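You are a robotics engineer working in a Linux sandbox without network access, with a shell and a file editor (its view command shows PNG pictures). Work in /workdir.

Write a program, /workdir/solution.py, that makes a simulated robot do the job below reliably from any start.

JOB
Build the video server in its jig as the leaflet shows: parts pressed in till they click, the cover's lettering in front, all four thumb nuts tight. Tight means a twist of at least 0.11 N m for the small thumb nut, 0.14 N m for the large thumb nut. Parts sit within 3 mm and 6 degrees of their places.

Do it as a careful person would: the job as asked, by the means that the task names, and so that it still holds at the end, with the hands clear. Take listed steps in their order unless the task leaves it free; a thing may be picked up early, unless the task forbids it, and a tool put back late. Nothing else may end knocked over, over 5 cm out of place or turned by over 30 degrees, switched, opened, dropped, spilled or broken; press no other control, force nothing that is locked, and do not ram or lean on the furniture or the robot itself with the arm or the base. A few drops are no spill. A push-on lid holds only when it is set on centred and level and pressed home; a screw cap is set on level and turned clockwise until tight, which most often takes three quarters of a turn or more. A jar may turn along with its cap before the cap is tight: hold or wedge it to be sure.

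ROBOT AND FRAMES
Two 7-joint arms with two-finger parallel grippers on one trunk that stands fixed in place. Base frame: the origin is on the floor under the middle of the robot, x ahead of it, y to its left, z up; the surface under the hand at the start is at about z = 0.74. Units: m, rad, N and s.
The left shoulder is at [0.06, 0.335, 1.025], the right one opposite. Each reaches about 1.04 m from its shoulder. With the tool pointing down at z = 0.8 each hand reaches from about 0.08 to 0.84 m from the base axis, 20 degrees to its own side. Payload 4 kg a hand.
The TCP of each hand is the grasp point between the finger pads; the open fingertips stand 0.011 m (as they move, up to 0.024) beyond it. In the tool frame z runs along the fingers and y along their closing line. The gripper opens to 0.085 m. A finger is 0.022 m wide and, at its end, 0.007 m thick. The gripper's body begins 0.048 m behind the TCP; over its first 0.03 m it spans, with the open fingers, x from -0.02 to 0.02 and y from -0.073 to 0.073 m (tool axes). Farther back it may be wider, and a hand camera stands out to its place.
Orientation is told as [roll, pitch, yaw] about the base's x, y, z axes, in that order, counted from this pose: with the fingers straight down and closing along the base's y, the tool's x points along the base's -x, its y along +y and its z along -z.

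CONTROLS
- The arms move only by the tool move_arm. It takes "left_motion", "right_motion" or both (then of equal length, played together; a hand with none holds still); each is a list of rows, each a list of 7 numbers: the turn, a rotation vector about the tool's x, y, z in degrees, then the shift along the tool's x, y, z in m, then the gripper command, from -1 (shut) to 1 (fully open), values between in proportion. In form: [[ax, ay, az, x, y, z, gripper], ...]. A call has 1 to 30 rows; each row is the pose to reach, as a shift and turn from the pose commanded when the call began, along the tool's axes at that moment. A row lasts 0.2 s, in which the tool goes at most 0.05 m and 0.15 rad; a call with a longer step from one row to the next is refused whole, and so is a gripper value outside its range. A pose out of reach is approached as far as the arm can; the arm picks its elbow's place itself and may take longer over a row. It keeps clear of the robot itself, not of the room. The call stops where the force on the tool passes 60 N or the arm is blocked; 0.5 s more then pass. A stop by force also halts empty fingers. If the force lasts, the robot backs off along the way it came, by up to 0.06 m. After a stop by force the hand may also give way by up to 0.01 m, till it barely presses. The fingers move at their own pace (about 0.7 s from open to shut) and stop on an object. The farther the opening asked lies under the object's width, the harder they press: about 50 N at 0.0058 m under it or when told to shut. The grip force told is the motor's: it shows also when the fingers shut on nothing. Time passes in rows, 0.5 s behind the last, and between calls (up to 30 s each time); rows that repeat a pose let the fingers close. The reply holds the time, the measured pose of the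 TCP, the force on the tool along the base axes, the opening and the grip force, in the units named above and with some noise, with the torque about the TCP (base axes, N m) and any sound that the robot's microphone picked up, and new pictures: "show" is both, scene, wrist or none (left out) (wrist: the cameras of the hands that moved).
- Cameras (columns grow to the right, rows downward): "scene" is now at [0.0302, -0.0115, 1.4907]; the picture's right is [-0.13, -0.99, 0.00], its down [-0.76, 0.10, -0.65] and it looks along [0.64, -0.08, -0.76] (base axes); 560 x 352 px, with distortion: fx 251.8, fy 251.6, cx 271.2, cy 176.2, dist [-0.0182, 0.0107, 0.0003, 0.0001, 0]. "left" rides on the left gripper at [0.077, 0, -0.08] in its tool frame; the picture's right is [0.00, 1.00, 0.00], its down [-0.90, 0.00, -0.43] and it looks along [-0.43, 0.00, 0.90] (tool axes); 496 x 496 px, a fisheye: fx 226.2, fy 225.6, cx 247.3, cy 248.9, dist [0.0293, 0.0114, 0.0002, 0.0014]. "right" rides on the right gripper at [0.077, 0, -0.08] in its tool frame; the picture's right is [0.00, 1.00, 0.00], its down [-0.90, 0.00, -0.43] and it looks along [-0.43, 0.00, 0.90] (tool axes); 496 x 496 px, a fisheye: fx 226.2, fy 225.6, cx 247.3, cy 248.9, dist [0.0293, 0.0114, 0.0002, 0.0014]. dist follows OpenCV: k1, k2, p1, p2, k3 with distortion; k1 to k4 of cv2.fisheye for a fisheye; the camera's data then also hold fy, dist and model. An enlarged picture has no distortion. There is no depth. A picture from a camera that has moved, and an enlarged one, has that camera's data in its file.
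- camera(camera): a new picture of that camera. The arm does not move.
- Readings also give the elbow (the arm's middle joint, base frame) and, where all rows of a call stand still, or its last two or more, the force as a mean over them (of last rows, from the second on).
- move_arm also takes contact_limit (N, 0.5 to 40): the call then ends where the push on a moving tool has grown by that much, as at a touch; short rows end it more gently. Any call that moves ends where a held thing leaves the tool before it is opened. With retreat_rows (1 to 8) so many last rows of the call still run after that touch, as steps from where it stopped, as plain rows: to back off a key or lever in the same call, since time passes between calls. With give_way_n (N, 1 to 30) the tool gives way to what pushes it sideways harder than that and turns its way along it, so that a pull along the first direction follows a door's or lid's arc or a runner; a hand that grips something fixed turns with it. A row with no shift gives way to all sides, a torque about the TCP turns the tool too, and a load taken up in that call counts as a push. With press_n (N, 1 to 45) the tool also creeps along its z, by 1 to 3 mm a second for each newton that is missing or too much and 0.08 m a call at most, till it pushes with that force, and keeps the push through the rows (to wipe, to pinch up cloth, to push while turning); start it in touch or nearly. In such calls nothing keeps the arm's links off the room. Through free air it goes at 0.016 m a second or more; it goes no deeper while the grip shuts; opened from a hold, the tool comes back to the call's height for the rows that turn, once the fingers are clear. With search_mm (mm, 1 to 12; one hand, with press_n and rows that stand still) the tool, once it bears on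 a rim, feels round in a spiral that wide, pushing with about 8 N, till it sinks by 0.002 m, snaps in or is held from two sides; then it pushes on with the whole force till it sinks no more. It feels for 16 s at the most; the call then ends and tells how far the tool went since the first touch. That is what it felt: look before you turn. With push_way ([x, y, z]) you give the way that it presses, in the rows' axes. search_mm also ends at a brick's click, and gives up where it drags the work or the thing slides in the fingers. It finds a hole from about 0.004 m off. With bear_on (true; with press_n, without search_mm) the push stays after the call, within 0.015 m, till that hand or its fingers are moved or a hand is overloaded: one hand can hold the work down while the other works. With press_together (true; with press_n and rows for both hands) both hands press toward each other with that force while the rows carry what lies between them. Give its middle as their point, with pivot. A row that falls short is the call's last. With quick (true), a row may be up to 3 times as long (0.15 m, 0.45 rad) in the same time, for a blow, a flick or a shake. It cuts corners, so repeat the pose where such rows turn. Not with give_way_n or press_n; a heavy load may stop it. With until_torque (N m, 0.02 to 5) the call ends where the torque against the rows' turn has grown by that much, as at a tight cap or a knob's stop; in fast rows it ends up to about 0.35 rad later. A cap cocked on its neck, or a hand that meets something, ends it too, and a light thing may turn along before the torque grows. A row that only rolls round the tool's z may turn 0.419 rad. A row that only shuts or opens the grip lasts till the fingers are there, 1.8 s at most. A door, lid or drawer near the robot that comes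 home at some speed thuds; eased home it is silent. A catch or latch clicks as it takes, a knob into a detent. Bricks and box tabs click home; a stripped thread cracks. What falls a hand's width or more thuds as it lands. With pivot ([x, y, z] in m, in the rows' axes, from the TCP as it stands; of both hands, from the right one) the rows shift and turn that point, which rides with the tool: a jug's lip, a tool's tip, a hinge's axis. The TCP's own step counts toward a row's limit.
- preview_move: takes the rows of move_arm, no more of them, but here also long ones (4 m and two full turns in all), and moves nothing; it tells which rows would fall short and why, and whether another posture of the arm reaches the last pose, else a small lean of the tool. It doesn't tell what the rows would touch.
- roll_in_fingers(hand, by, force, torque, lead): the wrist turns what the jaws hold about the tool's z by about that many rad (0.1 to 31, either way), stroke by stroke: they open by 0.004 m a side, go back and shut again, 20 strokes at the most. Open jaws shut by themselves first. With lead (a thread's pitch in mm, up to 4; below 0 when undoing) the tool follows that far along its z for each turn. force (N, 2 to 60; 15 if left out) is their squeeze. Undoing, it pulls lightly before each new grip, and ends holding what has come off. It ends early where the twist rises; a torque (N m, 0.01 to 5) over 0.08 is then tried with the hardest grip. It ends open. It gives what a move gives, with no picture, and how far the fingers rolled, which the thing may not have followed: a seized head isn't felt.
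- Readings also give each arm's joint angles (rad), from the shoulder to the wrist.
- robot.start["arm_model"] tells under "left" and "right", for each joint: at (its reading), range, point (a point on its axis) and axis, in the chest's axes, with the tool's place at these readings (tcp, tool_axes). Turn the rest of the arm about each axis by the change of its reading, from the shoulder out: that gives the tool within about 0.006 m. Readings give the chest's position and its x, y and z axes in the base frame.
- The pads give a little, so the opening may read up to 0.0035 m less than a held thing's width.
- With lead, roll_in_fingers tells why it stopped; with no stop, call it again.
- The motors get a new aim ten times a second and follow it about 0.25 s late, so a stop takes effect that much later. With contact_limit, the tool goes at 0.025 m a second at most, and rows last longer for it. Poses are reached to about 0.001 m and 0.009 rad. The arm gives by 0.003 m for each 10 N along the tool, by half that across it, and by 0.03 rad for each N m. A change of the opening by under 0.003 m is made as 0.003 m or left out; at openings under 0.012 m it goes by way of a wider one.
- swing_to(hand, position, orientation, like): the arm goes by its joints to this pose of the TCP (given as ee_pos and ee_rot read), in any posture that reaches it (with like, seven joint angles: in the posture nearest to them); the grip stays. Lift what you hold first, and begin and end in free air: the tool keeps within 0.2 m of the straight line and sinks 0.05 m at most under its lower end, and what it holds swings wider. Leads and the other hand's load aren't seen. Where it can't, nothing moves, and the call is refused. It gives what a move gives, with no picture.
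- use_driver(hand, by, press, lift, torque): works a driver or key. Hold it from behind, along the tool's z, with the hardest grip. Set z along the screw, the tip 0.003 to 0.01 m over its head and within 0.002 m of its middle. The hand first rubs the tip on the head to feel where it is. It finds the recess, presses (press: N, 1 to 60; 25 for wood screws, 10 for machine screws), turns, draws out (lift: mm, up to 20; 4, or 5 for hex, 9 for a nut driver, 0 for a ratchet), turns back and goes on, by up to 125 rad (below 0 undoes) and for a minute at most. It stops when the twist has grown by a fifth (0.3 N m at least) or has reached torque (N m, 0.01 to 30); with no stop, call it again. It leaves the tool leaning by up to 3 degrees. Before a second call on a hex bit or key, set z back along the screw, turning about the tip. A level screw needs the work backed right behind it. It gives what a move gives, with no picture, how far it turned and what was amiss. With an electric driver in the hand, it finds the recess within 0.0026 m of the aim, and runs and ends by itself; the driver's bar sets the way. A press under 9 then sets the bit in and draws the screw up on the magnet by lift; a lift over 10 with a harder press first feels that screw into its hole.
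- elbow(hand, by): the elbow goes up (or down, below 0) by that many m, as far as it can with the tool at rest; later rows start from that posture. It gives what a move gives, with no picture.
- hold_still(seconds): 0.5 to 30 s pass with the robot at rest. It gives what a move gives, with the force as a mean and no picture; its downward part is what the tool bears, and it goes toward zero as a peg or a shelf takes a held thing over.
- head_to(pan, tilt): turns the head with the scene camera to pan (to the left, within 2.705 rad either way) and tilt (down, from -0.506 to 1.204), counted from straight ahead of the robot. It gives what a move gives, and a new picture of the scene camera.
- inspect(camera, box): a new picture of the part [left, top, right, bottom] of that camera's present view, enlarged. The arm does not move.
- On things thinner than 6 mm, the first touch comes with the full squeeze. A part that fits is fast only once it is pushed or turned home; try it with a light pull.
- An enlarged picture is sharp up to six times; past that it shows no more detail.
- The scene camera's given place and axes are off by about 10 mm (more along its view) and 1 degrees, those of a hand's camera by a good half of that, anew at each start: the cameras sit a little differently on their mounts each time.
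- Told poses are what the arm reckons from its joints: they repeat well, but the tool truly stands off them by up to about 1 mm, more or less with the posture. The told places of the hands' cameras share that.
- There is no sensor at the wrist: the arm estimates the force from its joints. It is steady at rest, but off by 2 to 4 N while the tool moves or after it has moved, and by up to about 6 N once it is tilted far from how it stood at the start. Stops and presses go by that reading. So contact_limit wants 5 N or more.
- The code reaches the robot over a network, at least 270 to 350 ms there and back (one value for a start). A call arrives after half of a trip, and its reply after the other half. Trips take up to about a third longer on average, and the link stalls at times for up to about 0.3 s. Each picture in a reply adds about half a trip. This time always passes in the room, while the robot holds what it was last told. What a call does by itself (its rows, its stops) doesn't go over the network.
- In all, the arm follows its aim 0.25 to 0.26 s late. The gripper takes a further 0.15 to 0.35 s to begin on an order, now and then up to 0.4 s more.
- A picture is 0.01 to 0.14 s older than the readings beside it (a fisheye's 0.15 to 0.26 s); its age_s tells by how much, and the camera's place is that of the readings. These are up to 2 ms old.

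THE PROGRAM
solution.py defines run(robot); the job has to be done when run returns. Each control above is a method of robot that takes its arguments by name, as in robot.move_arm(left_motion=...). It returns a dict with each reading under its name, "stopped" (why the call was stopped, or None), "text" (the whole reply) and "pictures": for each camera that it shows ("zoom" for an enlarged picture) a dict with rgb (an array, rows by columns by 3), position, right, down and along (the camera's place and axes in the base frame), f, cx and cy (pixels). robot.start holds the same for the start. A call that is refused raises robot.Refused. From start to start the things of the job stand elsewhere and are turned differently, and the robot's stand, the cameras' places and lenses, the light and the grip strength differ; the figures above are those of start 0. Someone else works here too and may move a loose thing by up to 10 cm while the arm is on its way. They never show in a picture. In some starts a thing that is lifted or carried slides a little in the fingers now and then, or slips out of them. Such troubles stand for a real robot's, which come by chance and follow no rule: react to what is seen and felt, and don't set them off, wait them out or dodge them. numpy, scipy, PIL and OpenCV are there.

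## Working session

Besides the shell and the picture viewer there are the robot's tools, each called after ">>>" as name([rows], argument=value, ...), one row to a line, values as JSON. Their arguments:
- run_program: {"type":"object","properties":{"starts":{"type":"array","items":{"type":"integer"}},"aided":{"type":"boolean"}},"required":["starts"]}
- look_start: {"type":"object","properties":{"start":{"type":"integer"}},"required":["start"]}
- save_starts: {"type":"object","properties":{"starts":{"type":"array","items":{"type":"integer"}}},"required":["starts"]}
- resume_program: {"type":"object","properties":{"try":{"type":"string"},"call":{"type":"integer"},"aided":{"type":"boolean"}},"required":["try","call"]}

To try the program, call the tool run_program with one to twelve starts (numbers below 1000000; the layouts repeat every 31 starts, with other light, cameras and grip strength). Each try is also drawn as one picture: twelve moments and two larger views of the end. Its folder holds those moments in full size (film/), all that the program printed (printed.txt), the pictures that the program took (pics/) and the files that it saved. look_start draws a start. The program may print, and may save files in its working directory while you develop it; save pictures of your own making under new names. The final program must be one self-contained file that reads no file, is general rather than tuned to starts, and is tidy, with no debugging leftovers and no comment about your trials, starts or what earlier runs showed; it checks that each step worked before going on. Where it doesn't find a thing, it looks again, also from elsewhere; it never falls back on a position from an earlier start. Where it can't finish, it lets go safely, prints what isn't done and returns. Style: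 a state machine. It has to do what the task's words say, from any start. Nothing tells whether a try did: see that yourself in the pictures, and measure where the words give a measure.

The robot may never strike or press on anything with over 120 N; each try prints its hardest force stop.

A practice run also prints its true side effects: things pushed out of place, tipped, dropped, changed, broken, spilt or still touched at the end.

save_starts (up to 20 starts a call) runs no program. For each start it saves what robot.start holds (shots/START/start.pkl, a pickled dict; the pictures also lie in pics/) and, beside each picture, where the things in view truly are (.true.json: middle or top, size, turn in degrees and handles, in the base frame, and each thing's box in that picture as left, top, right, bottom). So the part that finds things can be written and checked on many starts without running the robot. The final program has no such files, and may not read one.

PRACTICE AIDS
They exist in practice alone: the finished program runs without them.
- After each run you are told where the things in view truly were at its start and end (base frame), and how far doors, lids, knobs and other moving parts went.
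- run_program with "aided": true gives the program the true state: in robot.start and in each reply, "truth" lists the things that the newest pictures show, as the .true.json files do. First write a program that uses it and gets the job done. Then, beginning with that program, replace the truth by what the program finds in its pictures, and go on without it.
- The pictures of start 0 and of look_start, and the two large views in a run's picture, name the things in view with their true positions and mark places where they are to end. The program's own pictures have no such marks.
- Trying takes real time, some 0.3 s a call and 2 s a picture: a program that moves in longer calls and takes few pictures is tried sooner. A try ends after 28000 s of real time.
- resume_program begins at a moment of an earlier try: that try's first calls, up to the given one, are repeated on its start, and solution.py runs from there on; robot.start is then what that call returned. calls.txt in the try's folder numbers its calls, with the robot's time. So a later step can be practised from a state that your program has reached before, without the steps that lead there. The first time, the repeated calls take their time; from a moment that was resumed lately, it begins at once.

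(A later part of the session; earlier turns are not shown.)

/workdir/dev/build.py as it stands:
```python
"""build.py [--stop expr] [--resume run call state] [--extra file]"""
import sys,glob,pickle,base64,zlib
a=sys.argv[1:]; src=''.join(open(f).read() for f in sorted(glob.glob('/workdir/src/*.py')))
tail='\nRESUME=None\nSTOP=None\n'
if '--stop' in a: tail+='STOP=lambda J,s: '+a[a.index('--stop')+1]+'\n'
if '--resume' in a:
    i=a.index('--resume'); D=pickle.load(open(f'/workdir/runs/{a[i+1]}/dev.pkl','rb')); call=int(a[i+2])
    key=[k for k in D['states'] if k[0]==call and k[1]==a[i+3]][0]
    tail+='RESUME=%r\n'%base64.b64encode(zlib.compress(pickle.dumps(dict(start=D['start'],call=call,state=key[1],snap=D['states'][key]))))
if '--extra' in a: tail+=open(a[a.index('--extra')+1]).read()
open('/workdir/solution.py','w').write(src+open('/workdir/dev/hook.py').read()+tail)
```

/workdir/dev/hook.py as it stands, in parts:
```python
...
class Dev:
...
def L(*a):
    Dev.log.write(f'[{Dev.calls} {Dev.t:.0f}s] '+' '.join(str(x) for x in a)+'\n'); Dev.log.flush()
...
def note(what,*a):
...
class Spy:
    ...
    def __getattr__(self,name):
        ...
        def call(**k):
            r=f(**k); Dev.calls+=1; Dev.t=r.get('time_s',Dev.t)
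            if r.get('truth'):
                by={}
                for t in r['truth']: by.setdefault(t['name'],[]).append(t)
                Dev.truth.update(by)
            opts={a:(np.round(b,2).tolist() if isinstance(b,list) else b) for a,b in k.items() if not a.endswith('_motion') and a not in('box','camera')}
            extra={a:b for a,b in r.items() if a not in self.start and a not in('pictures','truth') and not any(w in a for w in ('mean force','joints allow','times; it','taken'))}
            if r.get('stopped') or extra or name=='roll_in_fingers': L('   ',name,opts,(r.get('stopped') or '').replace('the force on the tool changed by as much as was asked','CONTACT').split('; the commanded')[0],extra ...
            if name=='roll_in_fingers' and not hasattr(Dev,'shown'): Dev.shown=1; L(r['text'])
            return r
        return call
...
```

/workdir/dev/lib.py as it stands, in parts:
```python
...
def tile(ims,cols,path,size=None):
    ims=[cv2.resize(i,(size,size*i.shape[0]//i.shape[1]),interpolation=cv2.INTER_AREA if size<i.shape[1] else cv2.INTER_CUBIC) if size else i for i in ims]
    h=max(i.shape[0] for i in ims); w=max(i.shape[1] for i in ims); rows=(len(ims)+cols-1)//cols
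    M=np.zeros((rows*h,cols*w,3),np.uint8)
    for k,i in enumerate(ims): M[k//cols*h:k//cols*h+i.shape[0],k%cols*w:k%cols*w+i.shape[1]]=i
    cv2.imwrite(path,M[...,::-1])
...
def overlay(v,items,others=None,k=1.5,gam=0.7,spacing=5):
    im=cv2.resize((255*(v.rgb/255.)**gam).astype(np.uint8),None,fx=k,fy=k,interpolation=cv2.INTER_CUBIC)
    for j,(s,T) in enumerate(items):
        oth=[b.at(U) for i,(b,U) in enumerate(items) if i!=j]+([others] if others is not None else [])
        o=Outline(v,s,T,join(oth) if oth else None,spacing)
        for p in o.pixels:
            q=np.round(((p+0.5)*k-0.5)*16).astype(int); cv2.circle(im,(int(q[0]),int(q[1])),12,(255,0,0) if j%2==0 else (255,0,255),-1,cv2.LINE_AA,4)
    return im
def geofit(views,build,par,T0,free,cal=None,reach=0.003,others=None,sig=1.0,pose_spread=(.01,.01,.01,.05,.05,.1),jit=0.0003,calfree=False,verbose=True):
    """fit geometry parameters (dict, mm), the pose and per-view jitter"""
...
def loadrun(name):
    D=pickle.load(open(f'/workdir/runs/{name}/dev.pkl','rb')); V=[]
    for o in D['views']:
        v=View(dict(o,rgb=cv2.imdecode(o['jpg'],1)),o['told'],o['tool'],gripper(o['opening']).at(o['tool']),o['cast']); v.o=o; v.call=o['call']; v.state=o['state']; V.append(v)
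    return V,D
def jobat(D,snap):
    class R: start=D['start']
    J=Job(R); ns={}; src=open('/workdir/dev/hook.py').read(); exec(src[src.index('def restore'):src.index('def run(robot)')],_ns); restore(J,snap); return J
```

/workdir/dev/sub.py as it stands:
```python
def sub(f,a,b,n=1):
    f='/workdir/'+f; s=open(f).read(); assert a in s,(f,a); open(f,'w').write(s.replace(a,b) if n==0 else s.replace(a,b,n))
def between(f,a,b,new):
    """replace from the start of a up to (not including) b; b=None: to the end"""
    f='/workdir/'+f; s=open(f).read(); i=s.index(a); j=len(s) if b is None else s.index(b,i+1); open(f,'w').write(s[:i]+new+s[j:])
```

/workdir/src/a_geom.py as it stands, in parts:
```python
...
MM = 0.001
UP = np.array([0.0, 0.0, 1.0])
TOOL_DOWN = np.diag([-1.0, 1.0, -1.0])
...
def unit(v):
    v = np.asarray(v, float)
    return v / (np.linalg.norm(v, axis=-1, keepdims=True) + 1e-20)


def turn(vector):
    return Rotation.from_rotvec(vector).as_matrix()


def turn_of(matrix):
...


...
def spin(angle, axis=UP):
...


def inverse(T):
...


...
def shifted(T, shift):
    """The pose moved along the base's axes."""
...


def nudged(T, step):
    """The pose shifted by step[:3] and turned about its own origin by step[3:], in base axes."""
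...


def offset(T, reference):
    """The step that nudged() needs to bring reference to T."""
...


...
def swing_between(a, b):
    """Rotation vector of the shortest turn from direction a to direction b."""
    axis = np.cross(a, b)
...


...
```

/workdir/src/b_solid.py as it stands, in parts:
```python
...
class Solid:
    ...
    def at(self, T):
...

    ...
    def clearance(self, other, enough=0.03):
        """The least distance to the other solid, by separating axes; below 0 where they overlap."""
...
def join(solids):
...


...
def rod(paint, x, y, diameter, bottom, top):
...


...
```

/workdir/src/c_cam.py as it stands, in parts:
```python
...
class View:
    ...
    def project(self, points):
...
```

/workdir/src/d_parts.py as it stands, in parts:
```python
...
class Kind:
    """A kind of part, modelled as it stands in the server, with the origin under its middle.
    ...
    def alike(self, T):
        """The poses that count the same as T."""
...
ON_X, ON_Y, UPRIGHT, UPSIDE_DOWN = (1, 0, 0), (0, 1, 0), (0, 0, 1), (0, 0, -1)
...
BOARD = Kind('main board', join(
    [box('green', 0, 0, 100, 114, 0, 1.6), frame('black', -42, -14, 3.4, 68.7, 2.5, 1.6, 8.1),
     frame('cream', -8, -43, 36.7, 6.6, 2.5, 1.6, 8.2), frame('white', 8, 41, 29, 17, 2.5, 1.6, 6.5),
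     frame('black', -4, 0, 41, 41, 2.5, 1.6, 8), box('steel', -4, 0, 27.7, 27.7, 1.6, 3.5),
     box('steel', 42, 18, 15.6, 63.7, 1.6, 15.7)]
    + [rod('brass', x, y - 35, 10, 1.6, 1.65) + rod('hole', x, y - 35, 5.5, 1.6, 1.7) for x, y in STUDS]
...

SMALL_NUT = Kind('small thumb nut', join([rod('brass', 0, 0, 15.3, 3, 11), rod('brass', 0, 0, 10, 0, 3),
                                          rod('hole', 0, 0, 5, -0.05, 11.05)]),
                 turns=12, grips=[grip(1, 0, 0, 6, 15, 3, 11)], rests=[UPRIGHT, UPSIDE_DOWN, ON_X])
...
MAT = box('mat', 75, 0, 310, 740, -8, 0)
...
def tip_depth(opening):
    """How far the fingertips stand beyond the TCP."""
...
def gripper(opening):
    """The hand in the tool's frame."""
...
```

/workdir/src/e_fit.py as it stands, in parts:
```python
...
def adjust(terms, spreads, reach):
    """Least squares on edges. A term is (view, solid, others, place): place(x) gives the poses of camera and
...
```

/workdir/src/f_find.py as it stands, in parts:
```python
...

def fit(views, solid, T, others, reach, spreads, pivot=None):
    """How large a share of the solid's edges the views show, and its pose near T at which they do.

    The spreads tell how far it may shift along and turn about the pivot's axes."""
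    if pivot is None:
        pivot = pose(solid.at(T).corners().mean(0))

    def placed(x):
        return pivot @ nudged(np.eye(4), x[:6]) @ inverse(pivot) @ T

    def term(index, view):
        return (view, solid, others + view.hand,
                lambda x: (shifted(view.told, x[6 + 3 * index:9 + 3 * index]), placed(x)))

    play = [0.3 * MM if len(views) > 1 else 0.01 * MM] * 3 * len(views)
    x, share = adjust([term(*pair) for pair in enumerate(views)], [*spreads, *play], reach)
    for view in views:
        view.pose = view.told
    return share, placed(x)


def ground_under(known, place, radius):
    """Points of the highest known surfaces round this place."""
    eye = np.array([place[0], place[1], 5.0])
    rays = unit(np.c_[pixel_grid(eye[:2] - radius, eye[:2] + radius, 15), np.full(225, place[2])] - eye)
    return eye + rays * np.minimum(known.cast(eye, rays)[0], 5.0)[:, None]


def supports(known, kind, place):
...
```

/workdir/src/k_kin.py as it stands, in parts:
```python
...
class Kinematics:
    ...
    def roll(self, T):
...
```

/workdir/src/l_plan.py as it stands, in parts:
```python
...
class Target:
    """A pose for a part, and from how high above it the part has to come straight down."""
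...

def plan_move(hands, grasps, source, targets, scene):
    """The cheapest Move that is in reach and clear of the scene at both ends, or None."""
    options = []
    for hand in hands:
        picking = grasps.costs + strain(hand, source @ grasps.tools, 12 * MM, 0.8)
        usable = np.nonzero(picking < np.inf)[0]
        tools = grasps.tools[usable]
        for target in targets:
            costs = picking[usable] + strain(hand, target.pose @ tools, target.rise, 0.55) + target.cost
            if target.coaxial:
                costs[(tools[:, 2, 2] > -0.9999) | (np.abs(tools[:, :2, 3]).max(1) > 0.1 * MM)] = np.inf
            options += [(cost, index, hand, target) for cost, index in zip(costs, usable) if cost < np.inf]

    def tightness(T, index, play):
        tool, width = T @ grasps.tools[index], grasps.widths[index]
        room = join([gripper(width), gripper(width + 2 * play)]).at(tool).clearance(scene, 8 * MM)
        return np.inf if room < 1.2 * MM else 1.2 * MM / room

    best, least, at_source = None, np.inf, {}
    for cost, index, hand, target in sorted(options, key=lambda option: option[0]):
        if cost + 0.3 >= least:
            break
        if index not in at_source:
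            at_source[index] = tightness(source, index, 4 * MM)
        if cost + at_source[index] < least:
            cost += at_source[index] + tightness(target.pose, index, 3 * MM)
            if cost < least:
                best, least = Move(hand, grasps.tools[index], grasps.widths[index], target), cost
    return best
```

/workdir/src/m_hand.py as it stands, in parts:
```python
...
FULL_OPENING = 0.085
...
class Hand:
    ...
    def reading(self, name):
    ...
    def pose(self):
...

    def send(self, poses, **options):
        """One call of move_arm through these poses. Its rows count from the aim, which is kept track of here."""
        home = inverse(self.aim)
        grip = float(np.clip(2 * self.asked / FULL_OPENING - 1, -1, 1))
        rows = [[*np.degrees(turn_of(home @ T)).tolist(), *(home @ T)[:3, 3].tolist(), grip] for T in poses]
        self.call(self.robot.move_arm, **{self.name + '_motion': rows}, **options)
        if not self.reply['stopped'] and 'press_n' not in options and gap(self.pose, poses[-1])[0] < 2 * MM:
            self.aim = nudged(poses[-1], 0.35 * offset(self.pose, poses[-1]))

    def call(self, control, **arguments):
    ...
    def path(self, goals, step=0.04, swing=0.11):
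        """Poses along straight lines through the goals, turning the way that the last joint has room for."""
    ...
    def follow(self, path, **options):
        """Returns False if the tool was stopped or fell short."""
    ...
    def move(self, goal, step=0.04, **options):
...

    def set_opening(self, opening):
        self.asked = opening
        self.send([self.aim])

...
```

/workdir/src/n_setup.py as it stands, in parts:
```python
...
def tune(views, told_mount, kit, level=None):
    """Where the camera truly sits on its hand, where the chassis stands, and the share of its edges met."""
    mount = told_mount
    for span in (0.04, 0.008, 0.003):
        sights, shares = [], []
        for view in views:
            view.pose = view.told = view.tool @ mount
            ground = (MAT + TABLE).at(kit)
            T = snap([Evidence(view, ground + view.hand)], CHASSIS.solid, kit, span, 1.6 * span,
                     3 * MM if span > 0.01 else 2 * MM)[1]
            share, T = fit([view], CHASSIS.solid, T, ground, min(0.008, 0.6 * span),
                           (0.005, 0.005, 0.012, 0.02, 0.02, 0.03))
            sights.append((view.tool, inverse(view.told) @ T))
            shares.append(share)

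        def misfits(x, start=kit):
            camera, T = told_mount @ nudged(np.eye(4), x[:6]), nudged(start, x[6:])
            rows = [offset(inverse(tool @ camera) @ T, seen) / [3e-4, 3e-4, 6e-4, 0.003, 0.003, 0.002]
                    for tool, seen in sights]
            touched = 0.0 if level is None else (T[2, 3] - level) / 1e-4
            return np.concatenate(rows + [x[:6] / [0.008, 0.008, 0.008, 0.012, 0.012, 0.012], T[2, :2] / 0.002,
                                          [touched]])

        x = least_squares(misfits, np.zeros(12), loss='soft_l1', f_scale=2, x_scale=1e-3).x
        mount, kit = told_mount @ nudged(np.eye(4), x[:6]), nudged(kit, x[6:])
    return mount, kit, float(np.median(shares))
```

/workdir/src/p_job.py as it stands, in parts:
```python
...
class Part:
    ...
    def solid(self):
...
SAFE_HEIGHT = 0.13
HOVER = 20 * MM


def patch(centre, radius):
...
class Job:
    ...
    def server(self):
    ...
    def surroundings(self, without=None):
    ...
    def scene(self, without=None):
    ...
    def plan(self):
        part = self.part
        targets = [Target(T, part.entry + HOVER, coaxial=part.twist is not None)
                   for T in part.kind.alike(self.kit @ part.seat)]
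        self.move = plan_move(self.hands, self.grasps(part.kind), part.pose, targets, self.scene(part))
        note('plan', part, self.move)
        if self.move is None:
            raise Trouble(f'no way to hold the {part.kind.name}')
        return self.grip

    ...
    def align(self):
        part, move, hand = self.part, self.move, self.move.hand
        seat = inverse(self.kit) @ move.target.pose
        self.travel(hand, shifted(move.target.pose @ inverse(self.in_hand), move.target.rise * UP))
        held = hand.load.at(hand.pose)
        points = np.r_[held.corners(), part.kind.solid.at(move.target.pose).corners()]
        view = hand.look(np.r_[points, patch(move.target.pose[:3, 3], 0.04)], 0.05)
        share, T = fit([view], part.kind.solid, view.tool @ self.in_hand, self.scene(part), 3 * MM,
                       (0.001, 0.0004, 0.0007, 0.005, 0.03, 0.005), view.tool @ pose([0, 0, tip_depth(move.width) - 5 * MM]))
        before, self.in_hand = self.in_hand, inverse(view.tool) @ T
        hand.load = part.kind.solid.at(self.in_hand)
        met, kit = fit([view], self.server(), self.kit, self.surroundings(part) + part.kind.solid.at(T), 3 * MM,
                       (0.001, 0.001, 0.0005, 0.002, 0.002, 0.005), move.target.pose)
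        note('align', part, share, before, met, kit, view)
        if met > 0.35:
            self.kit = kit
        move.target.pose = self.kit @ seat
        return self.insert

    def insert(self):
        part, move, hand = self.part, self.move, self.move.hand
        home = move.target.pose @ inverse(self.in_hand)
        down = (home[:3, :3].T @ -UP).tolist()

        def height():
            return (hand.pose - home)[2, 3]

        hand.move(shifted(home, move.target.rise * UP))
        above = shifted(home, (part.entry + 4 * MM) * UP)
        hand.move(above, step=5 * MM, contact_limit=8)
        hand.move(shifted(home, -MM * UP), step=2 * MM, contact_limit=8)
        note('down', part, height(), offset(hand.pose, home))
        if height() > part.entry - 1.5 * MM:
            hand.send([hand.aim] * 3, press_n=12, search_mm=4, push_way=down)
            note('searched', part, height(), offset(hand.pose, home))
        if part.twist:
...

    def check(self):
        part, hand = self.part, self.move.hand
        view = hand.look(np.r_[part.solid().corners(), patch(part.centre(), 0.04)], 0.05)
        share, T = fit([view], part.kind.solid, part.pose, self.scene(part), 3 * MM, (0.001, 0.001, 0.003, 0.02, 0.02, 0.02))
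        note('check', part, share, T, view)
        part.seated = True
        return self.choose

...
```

>>> run_program(starts=[2,5], aided=true)

```text
start 2: the program ran to its end; ended at 317 s after 101 calls; force stops 0; side effects: none; picture: runs/013_start2/film.png
truly, at the start (base frame, m): main board middle [0.73, -0.04, 0.766], turned -90.0 degrees; server cover middle [0.74, 0.165, 0.804], turned -90.0 degrees; small thumb nut middle [0.582, 0.101, 0.753], turned -93.0 degrees; small thumb nut middle [0.58, 0.13, 0.753], turned -90.0 degrees; heat sink middle [0.715, -0.16, 0.76], turned -90.0 degrees; memory module middle [0.635, 0.11, 0.763], turned -90.0 degrees; network card middle [0.573, 0.171, 0.753], turned -67.0 degrees; power block middle [0.633, 0.231, 0.758], turned -145.0 degrees; cooling fan middle [0.613, -0.413, 0.753], turned 2.0 degrees; disk cage middle [0.73, -0.25, 0.763], turned -90.0 degrees; small disk middle [0.735, -0.33, 0.783], turned -90.0 degrees; small disk middle [0.735, -0.39, 0.783], turned -90.0 degrees; large thumb nut middle [0.614, -0.227, 0.754], turned -26.0 degrees; large thumb nut middle [0.619, -0.271, 0.754], turned -175.0 degrees; server chassis middle [0.58, -0.07, 0.797], turned -90.0 degrees; server kit board middle [0.655, -0.07, 0.749], turned -90.0 degrees
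truly, at the end (base frame, m): main board middle [0.581, -0.035, 0.766], turned -90.0 degrees; server cover middle [0.74, 0.165, 0.804], turned -90.0 degrees; small thumb nut middle [0.582, 0.101, 0.753], turned -93.0 degrees; small thumb nut middle [0.612, -0.076, 0.768], turned 160.0 degrees; heat sink middle [0.715, -0.16, 0.76], turned -90.0 degrees; memory module middle [0.635, 0.11, 0.763], turned -90.0 degrees; network card middle [0.574, 0.171, 0.753], turned -67.0 degrees; power block middle [0.633, 0.231, 0.758], turned -145.0 degrees; cooling fan middle [0.613, -0.413, 0.753], turned 2.0 degrees; disk cage middle [0.73, -0.25, 0.763], turned -90.0 degrees; small disk middle [0.735, -0.33, 0.783], turned -90.0 degrees; small disk middle [0.735, -0.39, 0.783], turned -90.0 degrees; large thumb nut middle [0.614, -0.227, 0.754], turned -26.0 degrees; large thumb nut middle [0.619, -0.271, 0.754], turned -175.0 degrees; server chassis middle [0.58, -0.07, 0.797], turned -90.0 degrees; server kit board middle [0.655, -0.07, 0.749], turned -90.0 degrees
Trouble: no way to hold the small thumb nut
Trouble: no way to hold the small thumb nut
Trouble: no way to hold the small thumb nut
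seated 2 calls 101 pics 36 cpu 72

start 5: the program ran to its end; ended at 312 s after 100 calls; force stops 0; side effects: none; picture: runs/013_start5/film.png
truly, at the start (base frame, m): main board middle [0.734, -0.027, 0.766], turned 13.0 degrees; server cover middle [0.74, 0.165, 0.804], turned -90.0 degrees; small thumb nut middle [0.58, 0.08, 0.753], turned -90.0 degrees; small thumb nut middle [0.562, 0.143, 0.753], turned -124.0 degrees; heat sink middle [0.715, -0.16, 0.76], turned -90.0 degrees; memory module middle [0.635, 0.11, 0.763], turned -90.0 degrees; network card middle [0.579, 0.201, 0.753], turned 144.0 degrees; power block middle [0.608, 0.284, 0.758], turned -30.0 degrees; cooling fan middle [0.607, -0.417, 0.753], turned 96.0 degrees; disk cage middle [0.716, -0.253, 0.763], turned 172.0 degrees; small disk middle [0.735, -0.33, 0.783], turned -90.0 degrees; small disk middle [0.735, -0.39, 0.783], turned -90.0 degrees; large thumb nut middle [0.6, -0.225, 0.754], turned -90.0 degrees; large thumb nut middle [0.6, -0.275, 0.754], turned -90.0 degrees; server chassis middle [0.58, -0.07, 0.797], turned -90.0 degrees; server kit board middle [0.655, -0.07, 0.749], turned -90.0 degrees
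truly, at the end (base frame, m): main board middle [0.58, -0.035, 0.766], turned -90.0 degrees; server cover middle [0.74, 0.165, 0.804], turned -90.0 degrees; small thumb nut middle [0.58, 0.08, 0.753], turned -90.0 degrees; small thumb nut middle [0.612, -0.076, 0.768], turned 115.0 degrees; heat sink middle [0.715, -0.16, 0.76], turned -90.0 degrees; memory module middle [0.635, 0.11, 0.763], turned -90.0 degrees; network card middle [0.579, 0.201, 0.753], turned 144.0 degrees; power block middle [0.608, 0.284, 0.758], turned -31.0 degrees; cooling fan middle [0.607, -0.417, 0.753], turned 96.0 degrees; disk cage middle [0.716, -0.253, 0.763], turned 172.0 degrees; small disk middle [0.735, -0.33, 0.783], turned -90.0 degrees; small disk middle [0.735, -0.39, 0.783], turned -90.0 degrees; large thumb nut middle [0.6, -0.225, 0.754], turned -90.0 degrees; large thumb nut middle [0.6, -0.275, 0.754], turned -90.0 degrees; server chassis middle [0.58, -0.07, 0.797], turned -90.0 degrees; server kit board middle [0.655, -0.07, 0.749], turned -90.0 degrees
Trouble: no way to hold the small thumb nut
Trouble: no way to hold the small thumb nut
Trouble: no way to hold the small thumb nut
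seated 2 calls 100 pics 36 cpu 74
```

```bash
cd /workdir; sed -n '/== locate main/,$p' runs/013_start2/log.txt | grep -v '== \(choose\|plan\|align\|check\|insert\|grip\)' | grep -v '^\(left\|right\|chest\|head\|time\)' | cut -c1-420 | head -50; grep 'tuned\|touch\|roll' runs/013_start5/log.txt | cut -c1-420
```

```text
[51 119s] == locate main board
[55 157s] # recognise main board 1.15/0.78 1.10/0.78 0.43/0.35 err [-0.19 -1.76 -0.22] tilt 0/0
[55 157s] # plan main board right tool [-15.2    0.    27.83] z [ 0.26  0.   -0.97] y [ 0. -1.  0.] w 46.0 tilts [15, 15]
[57 165s] # pregrasp main board 0.78 [-0.46  0.29  0.16 -0.08 -0.    0.  ] err [-0.65 -1.46 -0.06] tilt 0/0
[59 170s] # gripped main board 0.0456 0.046
[62 175s] # align main board 0.73 [ 0.09 -0.21  1.62 -0.12 -0.08 -0.3 ] server 0.89 [-0.31 -0.22 -0.01 -0.01 -0.04 -0.01]
[65 180s] # down main board [ 0.63  0.23 -0.08  0.01 -0.16 -0.03] F [0.6 0.1 2.7]
[66 182s] # pressed main board [ 1.23  0.53 -0.18  0.01 -0.16 -0.03] F [ 0.02 -0.74  7.99]
[68 186s]     short right [-1.7 -0.7 -4.8 -0.  -0.  -0. ] [0.675, 0.763, 0.117, 1.595, 0.122, 0.569, -0.696] margin 1.0
[69 186s] # check main board 0.73 [ 0.35 -0.63 -0.43 -0.22  0.1  -0.02] err [-0.09 -1.05 -0.03] tilt 0/0
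[69 186s] == locate small thumb nut
[74 198s] # recognise small thumb nut 1.02/0.69 0.60/0.41 0.53/0.29 err [-0.27 -1.25  0.61] tilt 0/0
[74 198s] # plan small thumb nut left tool [-0.   -0.   28.09] z [ 0.  0. -1.] y [-1.  0.  0.] w 15.0 tilts [0, 0]
[76 202s] # pregrasp small thumb nut 0.71 [ 0.21 -0.68  0.95  0.15 -0.05 -0.01] err [-0.06 -1.95  1.56] tilt 0/0
[78 206s] # gripped small thumb nut 0.0147 0.015
[81 214s] # align small thumb nut 0.83 [ 1.92  0.04 -1.09 -0.01  4.16  0.  ] server 0.62 [-0.09 -1.16 -0.87 -0.05 -0.   -0.23]
[84 219s]     move_arm {'contact_limit': 8} stopped in row 5 (left hand): CONTACT {'stopped in row 5 (left hand)': "the force on the tool changed by as much as was asked; the commanded pose now lies on the row's line, as far along as the tool got"}
[84 219s] # down small thumb nut [ 0.28 -0.49 12.78  0.24  0.01 -0.04] F [-0.8 -0.3  1.2]
[85 226s]     move_arm {'press_n': 12, 'search_mm': 4, 'push_way': [0.07, -0.0, 1.0]} stopped in row 3 (left hand): it sank and bears again, or is held from two sides {'the left tool went since the first touch': [0.0023, 0.0024, -0.0066], 'stopped in row 3 (left hand)': 'it sank and bears again, or is held from two sides; the commanded pose is now the measured one'}
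[85 226s] # searched small thumb nut [ 2.78  2.11  6.28 -0.35  0.13  0.22] F [-1.77  1.28  8.66]
[86 289s]     roll_in_fingers {'hand': 'left', 'by': 25, 'lead': 0.8, 'torque': 0.165}  {'fingers rolled': 16.581, 'strokes': 6}
[86 289s] time_s: 289.1
fingers rolled: 16.581
strokes: 6
[86 289s] # rolled small thumb nut [  2.08   1.51   5.38   8.54   4.35 130.12] F [ 0.2  -0.58  1.28]
[89 292s] # check small thumb nut 0.8 [-1.25  2.32  7.75 -0.25 -1.08  0.01] err [-1.82 -0.3   4.56] tilt 1/0
[89 292s] == locate small thumb nut
[93 301s] # recognise small thumb nut 0.99/0.67 0.57/0.35 0.53/0.32 err [-0.21 -1.08  0.57] tilt 0/0
[93 301s] # plan small thumb nut NONE
[93 301s] !! TROUBLE no way to hold the small thumb nut
[93 301s] == locate small thumb nut
[97 309s] # recognise small thumb nut 1.05/0.73 0.57/0.35 0.55/0.34 err [ 0.1  -1.16  1.1 ] tilt 0/0
[97 309s] # plan small thumb nut NONE
[97 309s] !! TROUBLE no way to hold the small thumb nut
[97 309s] == locate small thumb nut
[101 316s] # recognise small thumb nut 1.02/0.68 0.59/0.42 0.56/0.33 err [-0.21 -1.05  0.6 ] tilt 0/0
[101 316s] # plan small thumb nut NONE
[101 316s] !! TROUBLE no way to hold the small thumb nut
[15 29s] # tuned right [580.76 -69.67 748.39   0.03  -0.     0.09] 0.8106
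[17 43s] # touch 0.7495 [-0.1 -2.4 -0.3]
[18 44s] # tuned right [580.65 -69.73 749.47   0.03  -0.     0.14] 0.8103
[31 75s] # tuned left [579.84 -69.97 748.03   0.01   0.05  -0.09] 0.8302
[33 85s] # touch 0.7485 [-1.7  2.3  0.4]
[34 86s] # tuned left [579.8  -69.94 748.48   0.01   0.04  -0.1 ] 0.8303
[85 284s]     roll_in_fingers {'hand': 'left', 'by': 25, 'lead': 0.8, 'torque': 0.165}  {'fingers rolled': 16.581, 'strokes': 6}
fingers rolled: 16.581
[85 284s] # rolled small thumb nut [ -0.01   0.9    5.88   8.48   4.   129.38] F [-1.74  1.51  0.96]
```

```bash
cd /workdir; cat > dev/p.py <<'E'
from sub import *
between('src/f_find.py',"def fit(","def ground_under",'''def fit(views, solid, T, others, reach, spreads, pivot=None):
    """How large a share of the solid's edges the views show, and its pose near T at which they do.

    The spreads tell how far it may shift along and turn about the pivot's axes. Each camera has play along its
    line of sight, so that a thing which looks a little too large is not taken to be nearer."""
    corners = solid.at(T).corners()
    if pivot is None:
        pivot = pose(corners.mean(0))

    def placed(x):
        return pivot @ nudged(np.eye(4), x[:6]) @ inverse(pivot) @ T

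    def term(index, view):
        sight = pivot[:3, 3] - view.told[:3, 3]
        axes = turn(swing_between(UP, unit(sight)))
        across = 0.3 * MM if len(views) > 1 else 0.01 * MM
        along = np.linalg.norm(sight) * 0.5 * MM / min(0.1, np.ptp(corners, axis=0).max())
        play = axes * [across, across, along]
        return (view, solid, others + view.hand,
                lambda x: (shifted(view.told, play @ x[6 + 3 * index:9 + 3 * index]), placed(x)))

    x, share = adjust([term(*pair) for pair in enumerate(views)], [*spreads] + [1.0] * 3 * len(views), reach)
    for view in views:
        view.pose = view.told
    return share, placed(x)


''')
sub('src/n_setup.py',"(0.005, 0.005, 0.012, 0.02, 0.02, 0.03))","(0.005, 0.005, 0.03, 0.02, 0.02, 0.03))")
E
python3 dev/p.py; cat > dev/t.py <<'E'
from lib import *
ims=[]
for r in ('013_start2','013_start5'):
  V,D=loadrun(r)
  for v in V:
    if v.state in('grip','align','check'):
        J=jobat(D,v.o['snap']); part=J.part
        if v.state=='grip': s,T=fit([v],part.kind.solid,part.pose,J.scene(part),3*MM,(0.002,0.002,0.0004,0.005,0.005,0.03)); R=part.pose
        if v.state=='check': s,T=fit([v],part.kind.solid,part.pose,J.scene(part),3*MM,(0.001,0.001,0.003,0.02,0.02,0.02)); R=part.pose
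        if v.state=='align':
            R=v.tool@J.in_hand; s,T=fit([v],part.kind.solid,R,J.scene(part),3*MM,(0.001,0.0004,0.0007,0.005,0.03,0.005),v.tool@pose([0,0,tip_depth(J.move.width)-5*MM]))
            m,K=fit([v],J.server(),J.kit,J.surroundings(part)+part.kind.solid.at(T),3*MM,(0.001,0.001,0.0005,0.002,0.002,0.005),J.move.target.pose); print('   server',round(m,2),offset(K,J.kit)*1000)
            if part.kind is SMALL_NUT: ims.append(overlay(v,[(part.kind.solid,T),(J.server(),K)],v.hand,k=1.5))
        o=offset(T,R); print(r,v.state,part.kind.name,round(s,2),(o[:3]*1000).round(2),np.degrees(o[3:]).round(2))
tile(ims,2,'v/a.png')
print(D['start']['arm_model']['left']['range'])
J=jobat(D,D['states'][[k for k in D['states'] if k[1]=='plan'][2]]); part=J.part; g=J.grasps(part.kind); sc=J.scene(part)
co=[i for i,t in enumerate(g.tools) if t[2,2]<-.9999 and np.abs(t[:2,3]).max()<1e-4]; print(len(co),sorted({round(g.tools[i][2,3],4) for i in co}))
i=co[0]
for T in part.kind.alike(J.kit@part.seat)[:6]: print(round(gripper(.021).at(T@g.tools[i]).clearance(sc)*1000,1),round(gripper(.015).at(T@g.tools[i]).clearance(sc)*1000,1),round(gripper(.023).at(part.pose@g.tools[i]).clearance(sc)*1000,1),end=' | ')
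E
python3 dev/t.py
```

```text
013_start2 grip main board 0.78 [-0.5   0.29  0.05] [-0.09 -0.01  0.01]
   server 0.89 [-0.3075 -0.2417  0.0117 -0.1577 -0.6029 -0.2919]
013_start2 align main board 0.73 [ 0.75  0.2  -1.02] [-0.2   0.1   0.25]
013_start2 check main board 0.73 [ 0.34 -0.63 -0.47] [-0.22  0.1  -0.02]
013_start2 grip small thumb nut 0.81 [ 0.3  -0.12  0.04] [ 0.07 -0.01 -0.  ]
   server 0.62 [ 0.1556 -1.0168 -0.3789 -0.7147 -0.2224 -3.4442]
013_start2 align small thumb nut 0.85 [1.04 0.56 0.05] [ 2.29 -3.97 -0.01]
013_start2 check small thumb nut 0.81 [0.58 1.48 3.67] [-0.19 -0.95  0.  ]
013_start5 grip main board 0.78 [ 0.39 -0.02  0.02] [-0.08  0.12 -0.17]
   server 0.78 [-0.0917 -0.3566  0.0808  0.9779  0.9179 -3.4153]
013_start5 align main board 0.77 [-0.28 -0.39  0.03] [-0.07  0.63 -0.  ]
013_start5 check main board 0.77 [ 0.87 -0.28 -0.29] [-0.06  0.01  0.03]
013_start5 grip small thumb nut 0.8 [ 0.24 -0.5   0.03] [0.05 0.   0.01]
   server 0.64 [ 0.219   0.1484 -0.5487 -1.1335 -0.1243 -3.026 ]
013_start5 align small thumb nut 0.79 [-0.37  0.09  0.14] [-0.26  0.46  0.  ]
013_start5 check small thumb nut 0.82 [0.15 0.33 2.54] [-0.28 -0.66 -0.  ]
[[-3.05433, 3.05433], [-2.19911, 2.19911], [-3.05433, 3.05433], [0.03491, 2.53073], [-3.05433, 3.05433], [-2.04204, 2.04204], [-3.05433, 3.05433]]
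72 [np.float64(0.0151), np.float64(0.0221), np.float64(0.0261), np.float64(0.0281), np.float64(0.0301), np.float64(0.0316)]
1.1 0.9 1.4 | 1.2 0.9 1.4 | 1.2 1.0 1.4 | 1.2 1.0 1.4 | -7.1 -7.1 1.4 | -4.4 -4.4 1.4 | 
```

View /workdir/v/a.png

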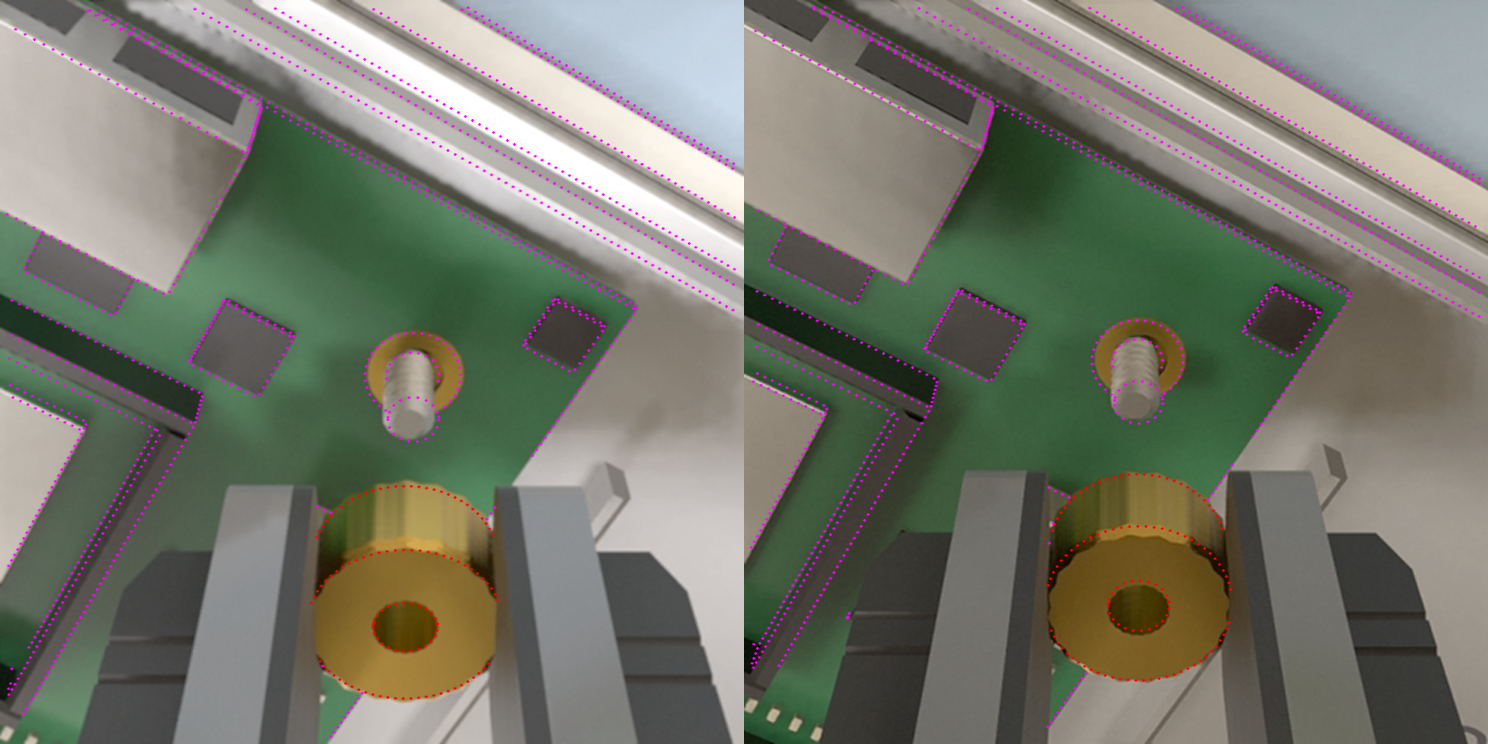

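```bash
cd /workdir; cat > dev/t.py <<'E'
from lib import *
ims=[]
def nut(d=15.2,h=11,hd=5,c=3,td=14,sh=10.3): return join([rod('brass',0,0,d,c,sh),rod('brass',0,0,td,sh,h),rod('brass',0,0,10,0,c),rod('hole',0,0,hd,-.05,h+.05)])
for r in ('013_start2','013_start5'):
    V,D=loadrun(r); S=[v for v in V if v.state=='locate'][4:]; J=jobat(D,S[-1].o['snap']); T=J.part.pose
    for v in S: v.mount=inverse(v.tool)@v.told
    p=dict(d=15.2,h=11,hd=5,c=3,td=14,sh=10.3)
    p,T,_,x=geofit(S,nut,p,T,[k for k in p if k!='h'],pose_spread=(.003,.003,.001,.001,.001,.01),reach=.001,others=MAT.at(J.kit))
    ims+=[overlay(v,[(nut(**p),T)],k=2.5,spacing=5)[int(2.5*v.project(T[:3,3])[1])-220:,int(2.5*v.project(T[:3,3])[0])-220:][:440,:440] for v in S[:2]]
    v=[v for v in V if v.state=='align'][1]; J=jobat(D,v.o['snap']); v.mount=inverse(v.tool)@v.told; p=dict(d=15.2,h=11,hd=5,c=3,td=14,sh=10.3)
    geofit([v],nut,p,v.tool@J.in_hand,[k for k in p if k!='h'],pose_spread=(.002,.002,.0002,.001,.001,.01),reach=.0015,others=v.hand,jit=1e-5)
tile(ims,4,'v/a.png')
E
python3 dev/t.py
```

```text
Traceback (most recent call last):
  File "/workdir/dev/t.py", line 8, in <module>
    p,T,_,x=geofit(S,nut,p,T,[k for k in p if k!='h'],pose_spread=(.003,.003,.001,.001,.001,.01),reach=.001,others=MAT.at(J.kit))
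            ~~~~~~^^^^^^^^^^^^^^^^^^^^^^^^^^^^^^^^^^^^^^^^^^^^^^^^^^^^^^^^^^^^^^^^^^^^^^^^^^^^^^^^^^^^^^^^^^^^^^^^^^^^^^^^^^^^^^^
  File "/workdir/dev/lib.py", line 52, in geofit
    o=Outline(v,S,T,others,4); o.search(seen(p,x),max(4,1.3*width*MM*scale));
  File "/workdir/src/e_fit.py", line 32, in __init__
    points, ways, owners = placed.edges(eye, spacing * pixel)
                           ~~~~~~~~~~~~^^^^^^^^^^^^^^^^^^^^^^
  File "/workdir/src/b_solid.py", line 88, in edges
    lines.append(_line(half * [math.cos(angle), math.sin(angle), 0], 2, half[2], spacing))
                 ~~~~~^^^^^^^^^^^^^^^^^^^^^^^^^^^^^^^^^^^^^^^^^^^^^^^^^^^^^^^^^^^^^^^^^^^
  File "/workdir/src/b_solid.py", line 106, in _line
    way = np.tile(np.eye(3)[along], (count, 1))
ValueError: negative dimensions are not allowed
```

```bash
cd /workdir; sed -i "s/if k!='h'/if k not in('h','sh')/g; s/sh=10.3/sh=10.4/g" dev/t.py; python3 dev/t.py
```

```text
score 0.827 pos [0.5819 0.0999 0.7483] rot [0.0199 0.1286 3.7346] jit 0.25
{'d': 15.91, 'hd': 4.99, 'c': 2.42, 'td': 14.54}
score 0.77 pos [ 0.611  -0.0779  0.7904] rot [ -0.1205  -0.2864 119.9241] jit 0.0
{'d': 15.82, 'hd': 5.0, 'c': 2.45, 'td': 14.43}
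score 0.854 pos [0.5811 0.0804 0.7495] rot [0.0355 0.1303 9.2778] jit 0.72
{'d': 15.9, 'hd': 5.03, 'c': 2.45, 'td': 14.5}
score 0.81 pos [ 0.6117 -0.0762  0.7928] rot [ 0.0774  0.1575 89.6497] jit 0.0
{'d': 15.82, 'hd': 5.01, 'c': 2.47, 'td': 14.36}
```

```bash
cd /workdir; cat > dev/p.py <<'E'
from sub import *
between('src/d_parts.py',"SMALL_NUT = ","POWER = ",'''
def thumb_nut(name, paint, width, height):
    solid = join([rod(paint, 0, 0, width + 0.85, 2.5, height - 0.6), rod(paint, 0, 0, width - 0.55, height - 0.6, height),
                  rod(paint, 0, 0, 10, 0, 2.5), rod('hole', 0, 0, 5, -0.05, height + 0.05)])
    return Kind(name, solid, turns=12, grips=[grip(1, 0, 0, 6, width, 2.5, height)], rests=[UPRIGHT, UPSIDE_DOWN, ON_X])


SMALL_NUT, LARGE_NUT = thumb_nut('small thumb nut', 'brass', 15, 11), thumb_nut('large thumb nut', 'steel', 18, 12)

''')
between('src/m_hand.py',"    def send(","        if not self.reply['stopped'] and",'''    def send(self, poses, **options):
        """One call of move_arm through these poses. Its rows count from the aim, which is kept track of here."""
        home = inverse(self.aim)
        grip = float(np.clip(2 * self.asked / FULL_OPENING - 1, -1, 1))
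        rows = [[*np.degrees(turn_of(home @ T)).tolist(), *(home @ T)[:3, 3].tolist(), grip] for T in poses]
        self.call(self.robot.move_arm, **{self.name + '_motion': rows}, **options)
''')
sub('src/m_hand.py',"    def set_opening(",'''    def roll(self, opening, start, angle, **options):
        """Sets the fingers to this opening, then turns the tool about its own axis from start."""
        self.asked = opening
        count = math.ceil(abs(angle) / 0.4)
        self.send([self.aim] + [start @ spin(angle * k / count) for k in range(1, count + 1)], **options)

    def set_opening(''')
sub('src/l_plan.py',"def plan_move(",'''def free_turn(hand, nut, kind, bite, scene):
    """The longest clockwise turn that the fingers can give a nut at this pose: the tool's first pose and the angle."""
    width, step = 2 * kind.grips[0][1].half[0, 1], 0.05
    above = pose(nut[:3, 3] + UP * (kind.size[2] - bite + tip_depth(width)), TOOL_DOWN)
    tools = np.array([above @ spin(angle) for angle in np.arange(0, 3 * math.pi, step)])
    jaws = gripper(width) + gripper(width + 6 * MM)
    longest, run = (0, 0), 0
    for index, margin in enumerate(hand.kinematics.margin(tools)):
        run = run + 1 if margin > 0.5 and jaws.at(tools[index]).clearance(scene, 3 * MM) > MM else 0
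        longest = max(longest, (run, index))
    spare = max(0, longest[0] - round(3.0 / step)) // 2 + 2
    return tools[longest[1] - longest[0] + 1 + spare], (longest[0] - 1 - 2 * spare) * step


def plan_move(''')
sub('src/p_job.py',"""        targets = [Target(T, part.entry + HOVER, coaxial=part.twist is not None)
                   for T in part.kind.alike(self.kit @ part.seat)]""","""        thread = THREAD if part.twist else 0.0
        targets = [Target(shifted(T, thread * UP), part.entry - thread + HOVER, coaxial=part.twist is not None)
                   for T in part.kind.alike(self.kit @ part.seat)]""")
sub('src/p_job.py',"HOVER = 20 * MM\n","HOVER = 20 * MM\nTHREAD = 4 * MM\n")
between('src/p_job.py',"        hand.move(shifted(home, move.target.rise * UP))","    def check(",'''        entry = move.target.rise - HOVER
        hand.move(shifted(home, move.target.rise * UP))
        hand.move(shifted(home, (entry + 4 * MM) * UP), step=5 * MM, contact_limit=8)
        hand.move(shifted(home, -3 * MM * UP), step=2 * MM, contact_limit=8)
        note('down', part, height(), offset(hand.pose, home))
        if height() > entry - 1.5 * MM:
            hand.send([hand.aim] * 3, press_n=12, search_mm=4, push_way=down)
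            note('searched', part, height(), offset(hand.pose, home))
        if part.twist:
            return self.screw
        for force in () if part.kind is BOARD else (15, 30, 45):
            hand.send([hand.aim] * 5, press_n=force, push_way=down)
            note('pressed', part, height(), offset(hand.pose, home))
            if 'click' in hand.reply['text']:
                break
        hand.send([hand.aim] * 3)
        note('pressed', part, height(), offset(hand.pose, home))
        hand.set_opening(move.width + 6 * MM)
        note('pressed', part, height(), offset(hand.pose, home))
        hand.load = None
        part.pose = move.target.pose
        hand.move(shifted(hand.pose, 25 * MM * UP), step=0.01)
        return self.check

    def screw(self):
        part, move, hand = self.part, self.move, self.move.hand
        nut = hand.pose @ self.in_hand
        part.pose = pose(np.r_[nut[:2, 3], (self.kit @ part.seat)[2, 3]])
        scene, wide, tight = self.scene(part), move.width + 6 * MM, move.width - 7 * MM
        hand.set_opening(wide)
        hand.load = None
        start, angle = max((free_turn(hand, part.pose, part.kind, bite * MM, scene) for bite in (6, 5, 3.4)),
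                           key=lambda turn: turn[1])
        note('stroke', start, angle)
        hand.follow(hand.path([shifted(hand.aim, 12 * MM * UP), shifted(start, 12 * MM * UP), start], swing=0.14))
        for stroke in range(round(60 / angle)):
            hand.roll(tight, start, angle, until_torque=0.08)
            note('turned', stroke, offset(hand.pose, start)[:3] * 1000, hand.reading('ft_torque'), hand.force, hand.opening)
            stopped = hand.reply['stopped']
            back = turn_of(inverse(start) @ hand.aim)[2]
            hand.roll(wide, start @ spin(back), -back)
            if stopped:
                break
        for torque in (1.5 * part.twist, 0.3, 0.5, 1.0):
            hand.call(self.robot.roll_in_fingers, hand=hand.name, by=min(angle, 1.2), lead=0.8, torque=torque)
            note('rolled', part, 0, offset(hand.pose, start))
            back = turn_of(inverse(start) @ hand.aim)[2]
            hand.roll(wide, start @ spin(back), -back - 1e-6)
        hand.move(shifted(start, 25 * MM * UP), step=0.01)
        return self.check

''')
sub('src/p_job.py',"(0.001, 0.0004, 0.0007, 0.005, 0.03, 0.005)","(0.001, 0.0004, 0.0005, 0.004, 0.01, 0.004)")
sub('dev/hook.py',"            if name=='roll_in_fingers' and not hasattr(Dev,'shown'): Dev.shown=1; L(r['text'])\n","")
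sub('dev/hook.py',"'times; it','taken'","'times; it','taken','stopped in row'")
E
python3 dev/p.py; python3 dev/build.py
```

```text
(no output)
```

>>> run_program(starts=[2,19], aided=true)

```text
start 2: the program ran to its end; ended at 272 s after 116 calls; force stops 0; side effects: nv board is still touched; picture: runs/014_start2/film.png
truly, at the start (base frame, m): main board middle [0.73, -0.04, 0.766], turned -90.0 degrees; server cover middle [0.74, 0.165, 0.804], turned -90.0 degrees; small thumb nut middle [0.582, 0.101, 0.753], turned -93.0 degrees; small thumb nut middle [0.58, 0.13, 0.753], turned -90.0 degrees; heat sink middle [0.715, -0.16, 0.76], turned -90.0 degrees; memory module middle [0.635, 0.11, 0.763], turned -90.0 degrees; network card middle [0.573, 0.171, 0.753], turned -67.0 degrees; power block middle [0.633, 0.231, 0.758], turned -145.0 degrees; cooling fan middle [0.613, -0.413, 0.753], turned 2.0 degrees; disk cage middle [0.73, -0.25, 0.763], turned -90.0 degrees; small disk middle [0.735, -0.33, 0.783], turned -90.0 degrees; small disk middle [0.735, -0.39, 0.783], turned -90.0 degrees; large thumb nut middle [0.614, -0.227, 0.754], turned -26.0 degrees; large thumb nut middle [0.619, -0.271, 0.754], turned -175.0 degrees; server chassis middle [0.58, -0.07, 0.797], turned -90.0 degrees; server kit board middle [0.655, -0.07, 0.749], turned -90.0 degrees
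truly, at the end (base frame, m): main board middle [0.58, -0.035, 0.766], turned -90.0 degrees; server cover middle [0.74, 0.165, 0.804], turned -90.0 degrees; small thumb nut middle [0.582, 0.101, 0.753], turned -93.0 degrees; small thumb nut middle [0.612, -0.076, 0.77], turned -60.0 degrees; heat sink middle [0.715, -0.16, 0.76], turned -90.0 degrees; memory module middle [0.635, 0.11, 0.763], turned -90.0 degrees; network card middle [0.574, 0.171, 0.753], turned -67.0 degrees; power block middle [0.633, 0.231, 0.758], turned -146.0 degrees; cooling fan middle [0.613, -0.413, 0.753], turned 2.0 degrees; disk cage middle [0.73, -0.25, 0.763], turned -90.0 degrees; small disk middle [0.735, -0.33, 0.783], turned -90.0 degrees; small disk middle [0.735, -0.39, 0.783], turned -90.0 degrees; large thumb nut middle [0.614, -0.227, 0.754], turned -26.0 degrees; large thumb nut middle [0.619, -0.271, 0.754], turned -175.0 degrees; server chassis middle [0.58, -0.07, 0.797], turned -90.0 degrees; server kit board middle [0.655, -0.07, 0.749], turned -90.0 degrees
Trouble: the small thumb nut has moved
Trouble: the small thumb nut is not where it was
.move_arm, **{self.name + '_motion': rows}, **options)
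    ~~~~~~~~~^^^^^^^^^^^^^^^^^^^^^^^^^^^^^^^^^^^^^^^^^^^^^^^^^^^^^^^^^^^^^^^^^
  File "solution.py", line 1061, in call
    self.reply = control(**arguments)
                 ~~~~~~~^^^^^^^^^^^^^
  File "solution.py", line 1581, in call
    r=f(**k); Dev.calls+=1; Dev.t=r.get('time_s',Dev.t)
           ~~~~~~~~~~~~^^
Refused: row 2 steps farther than a row can; nothing moved

seated 1 calls 115 pics 42 cpu 70

start 19: the program ran to its end; ended at 234 s after 88 calls; force stops 0; side effects: nv board is still touched; picture: runs/014_start19/film.png
truly, at the start (base frame, m): main board middle [0.73, -0.04, 0.766], turned -90.0 degrees; server cover middle [0.74, 0.165, 0.804], turned -90.0 degrees; small thumb nut middle [0.58, 0.08, 0.753], turned -90.0 degrees; small thumb nut middle [0.58, 0.13, 0.753], turned -90.0 degrees; heat sink middle [0.78, -0.139, 0.76], turned -103.0 degrees; memory module middle [0.635, 0.11, 0.763], turned -90.0 degrees; network card middle [0.587, 0.285, 0.753], turned 76.0 degrees; power block middle [0.627, 0.25, 0.761], turned -90.0 degrees; cooling fan middle [0.568, -0.351, 0.753], turned -31.0 degrees; disk cage middle [0.73, -0.25, 0.763], turned -90.0 degrees; small disk middle [0.735, -0.33, 0.783], turned -90.0 degrees; small disk middle [0.735, -0.39, 0.783], turned -90.0 degrees; large thumb nut middle [0.617, -0.226, 0.754], turned -152.0 degrees; large thumb nut middle [0.6, -0.275, 0.754], turned -90.0 degrees; server chassis middle [0.58, -0.07, 0.797], turned -90.0 degrees; server kit board middle [0.655, -0.07, 0.749], turned -90.0 degrees
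truly, at the end (base frame, m): main board middle [0.58, -0.035, 0.766], turned -90.0 degrees; server cover middle [0.74, 0.165, 0.804], turned -90.0 degrees; small thumb nut middle [0.612, -0.076, 0.77], turned -15.0 degrees; small thumb nut middle [0.58, 0.13, 0.753], turned -90.0 degrees; memory module middle [0.635, 0.11, 0.763], turned -90.0 degrees; network card middle [0.587, 0.285, 0.753], turned 76.0 degrees; power block middle [0.627, 0.25, 0.761], turned -90.0 degrees; cooling fan middle [0.568, -0.351, 0.753], turned -31.0 degrees; disk cage middle [0.73, -0.25, 0.763], turned -90.0 degrees; small disk middle [0.735, -0.33, 0.783], turned -90.0 degrees; small disk middle [0.735, -0.39, 0.783], turned -90.0 degrees; large thumb nut middle [0.617, -0.226, 0.754], turned -152.0 degrees; large thumb nut middle [0.6, -0.275, 0.754], turned -90.0 degrees; server chassis middle [0.58, -0.07, 0.797], turned -90.0 degrees; server kit board middle [0.655, -0.07, 0.749], turned -90.0 degrees; server leaflet middle [0.92, -0.07, 0.873], turned -90.0 degrees
.move_arm, **{self.name + '_motion': rows}, **options)
    ~~~~~~~~~^^^^^^^^^^^^^^^^^^^^^^^^^^^^^^^^^^^^^^^^^^^^^^^^^^^^^^^^^^^^^^^^^
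  File "solution.py", line 1061, in call
    self.reply = control(**arguments)
                 ~~~~~~~^^^^^^^^^^^^^
  File "solution.py", line 1581, in call
    r=f(**k); Dev.calls+=1; Dev.t=r.get('time_s',Dev.t)
           ~~~~~~~~~~~~^^
Refused: row 2 steps farther than a row can; nothing moved

seated 1 calls 87 pics 29 cpu 64
```

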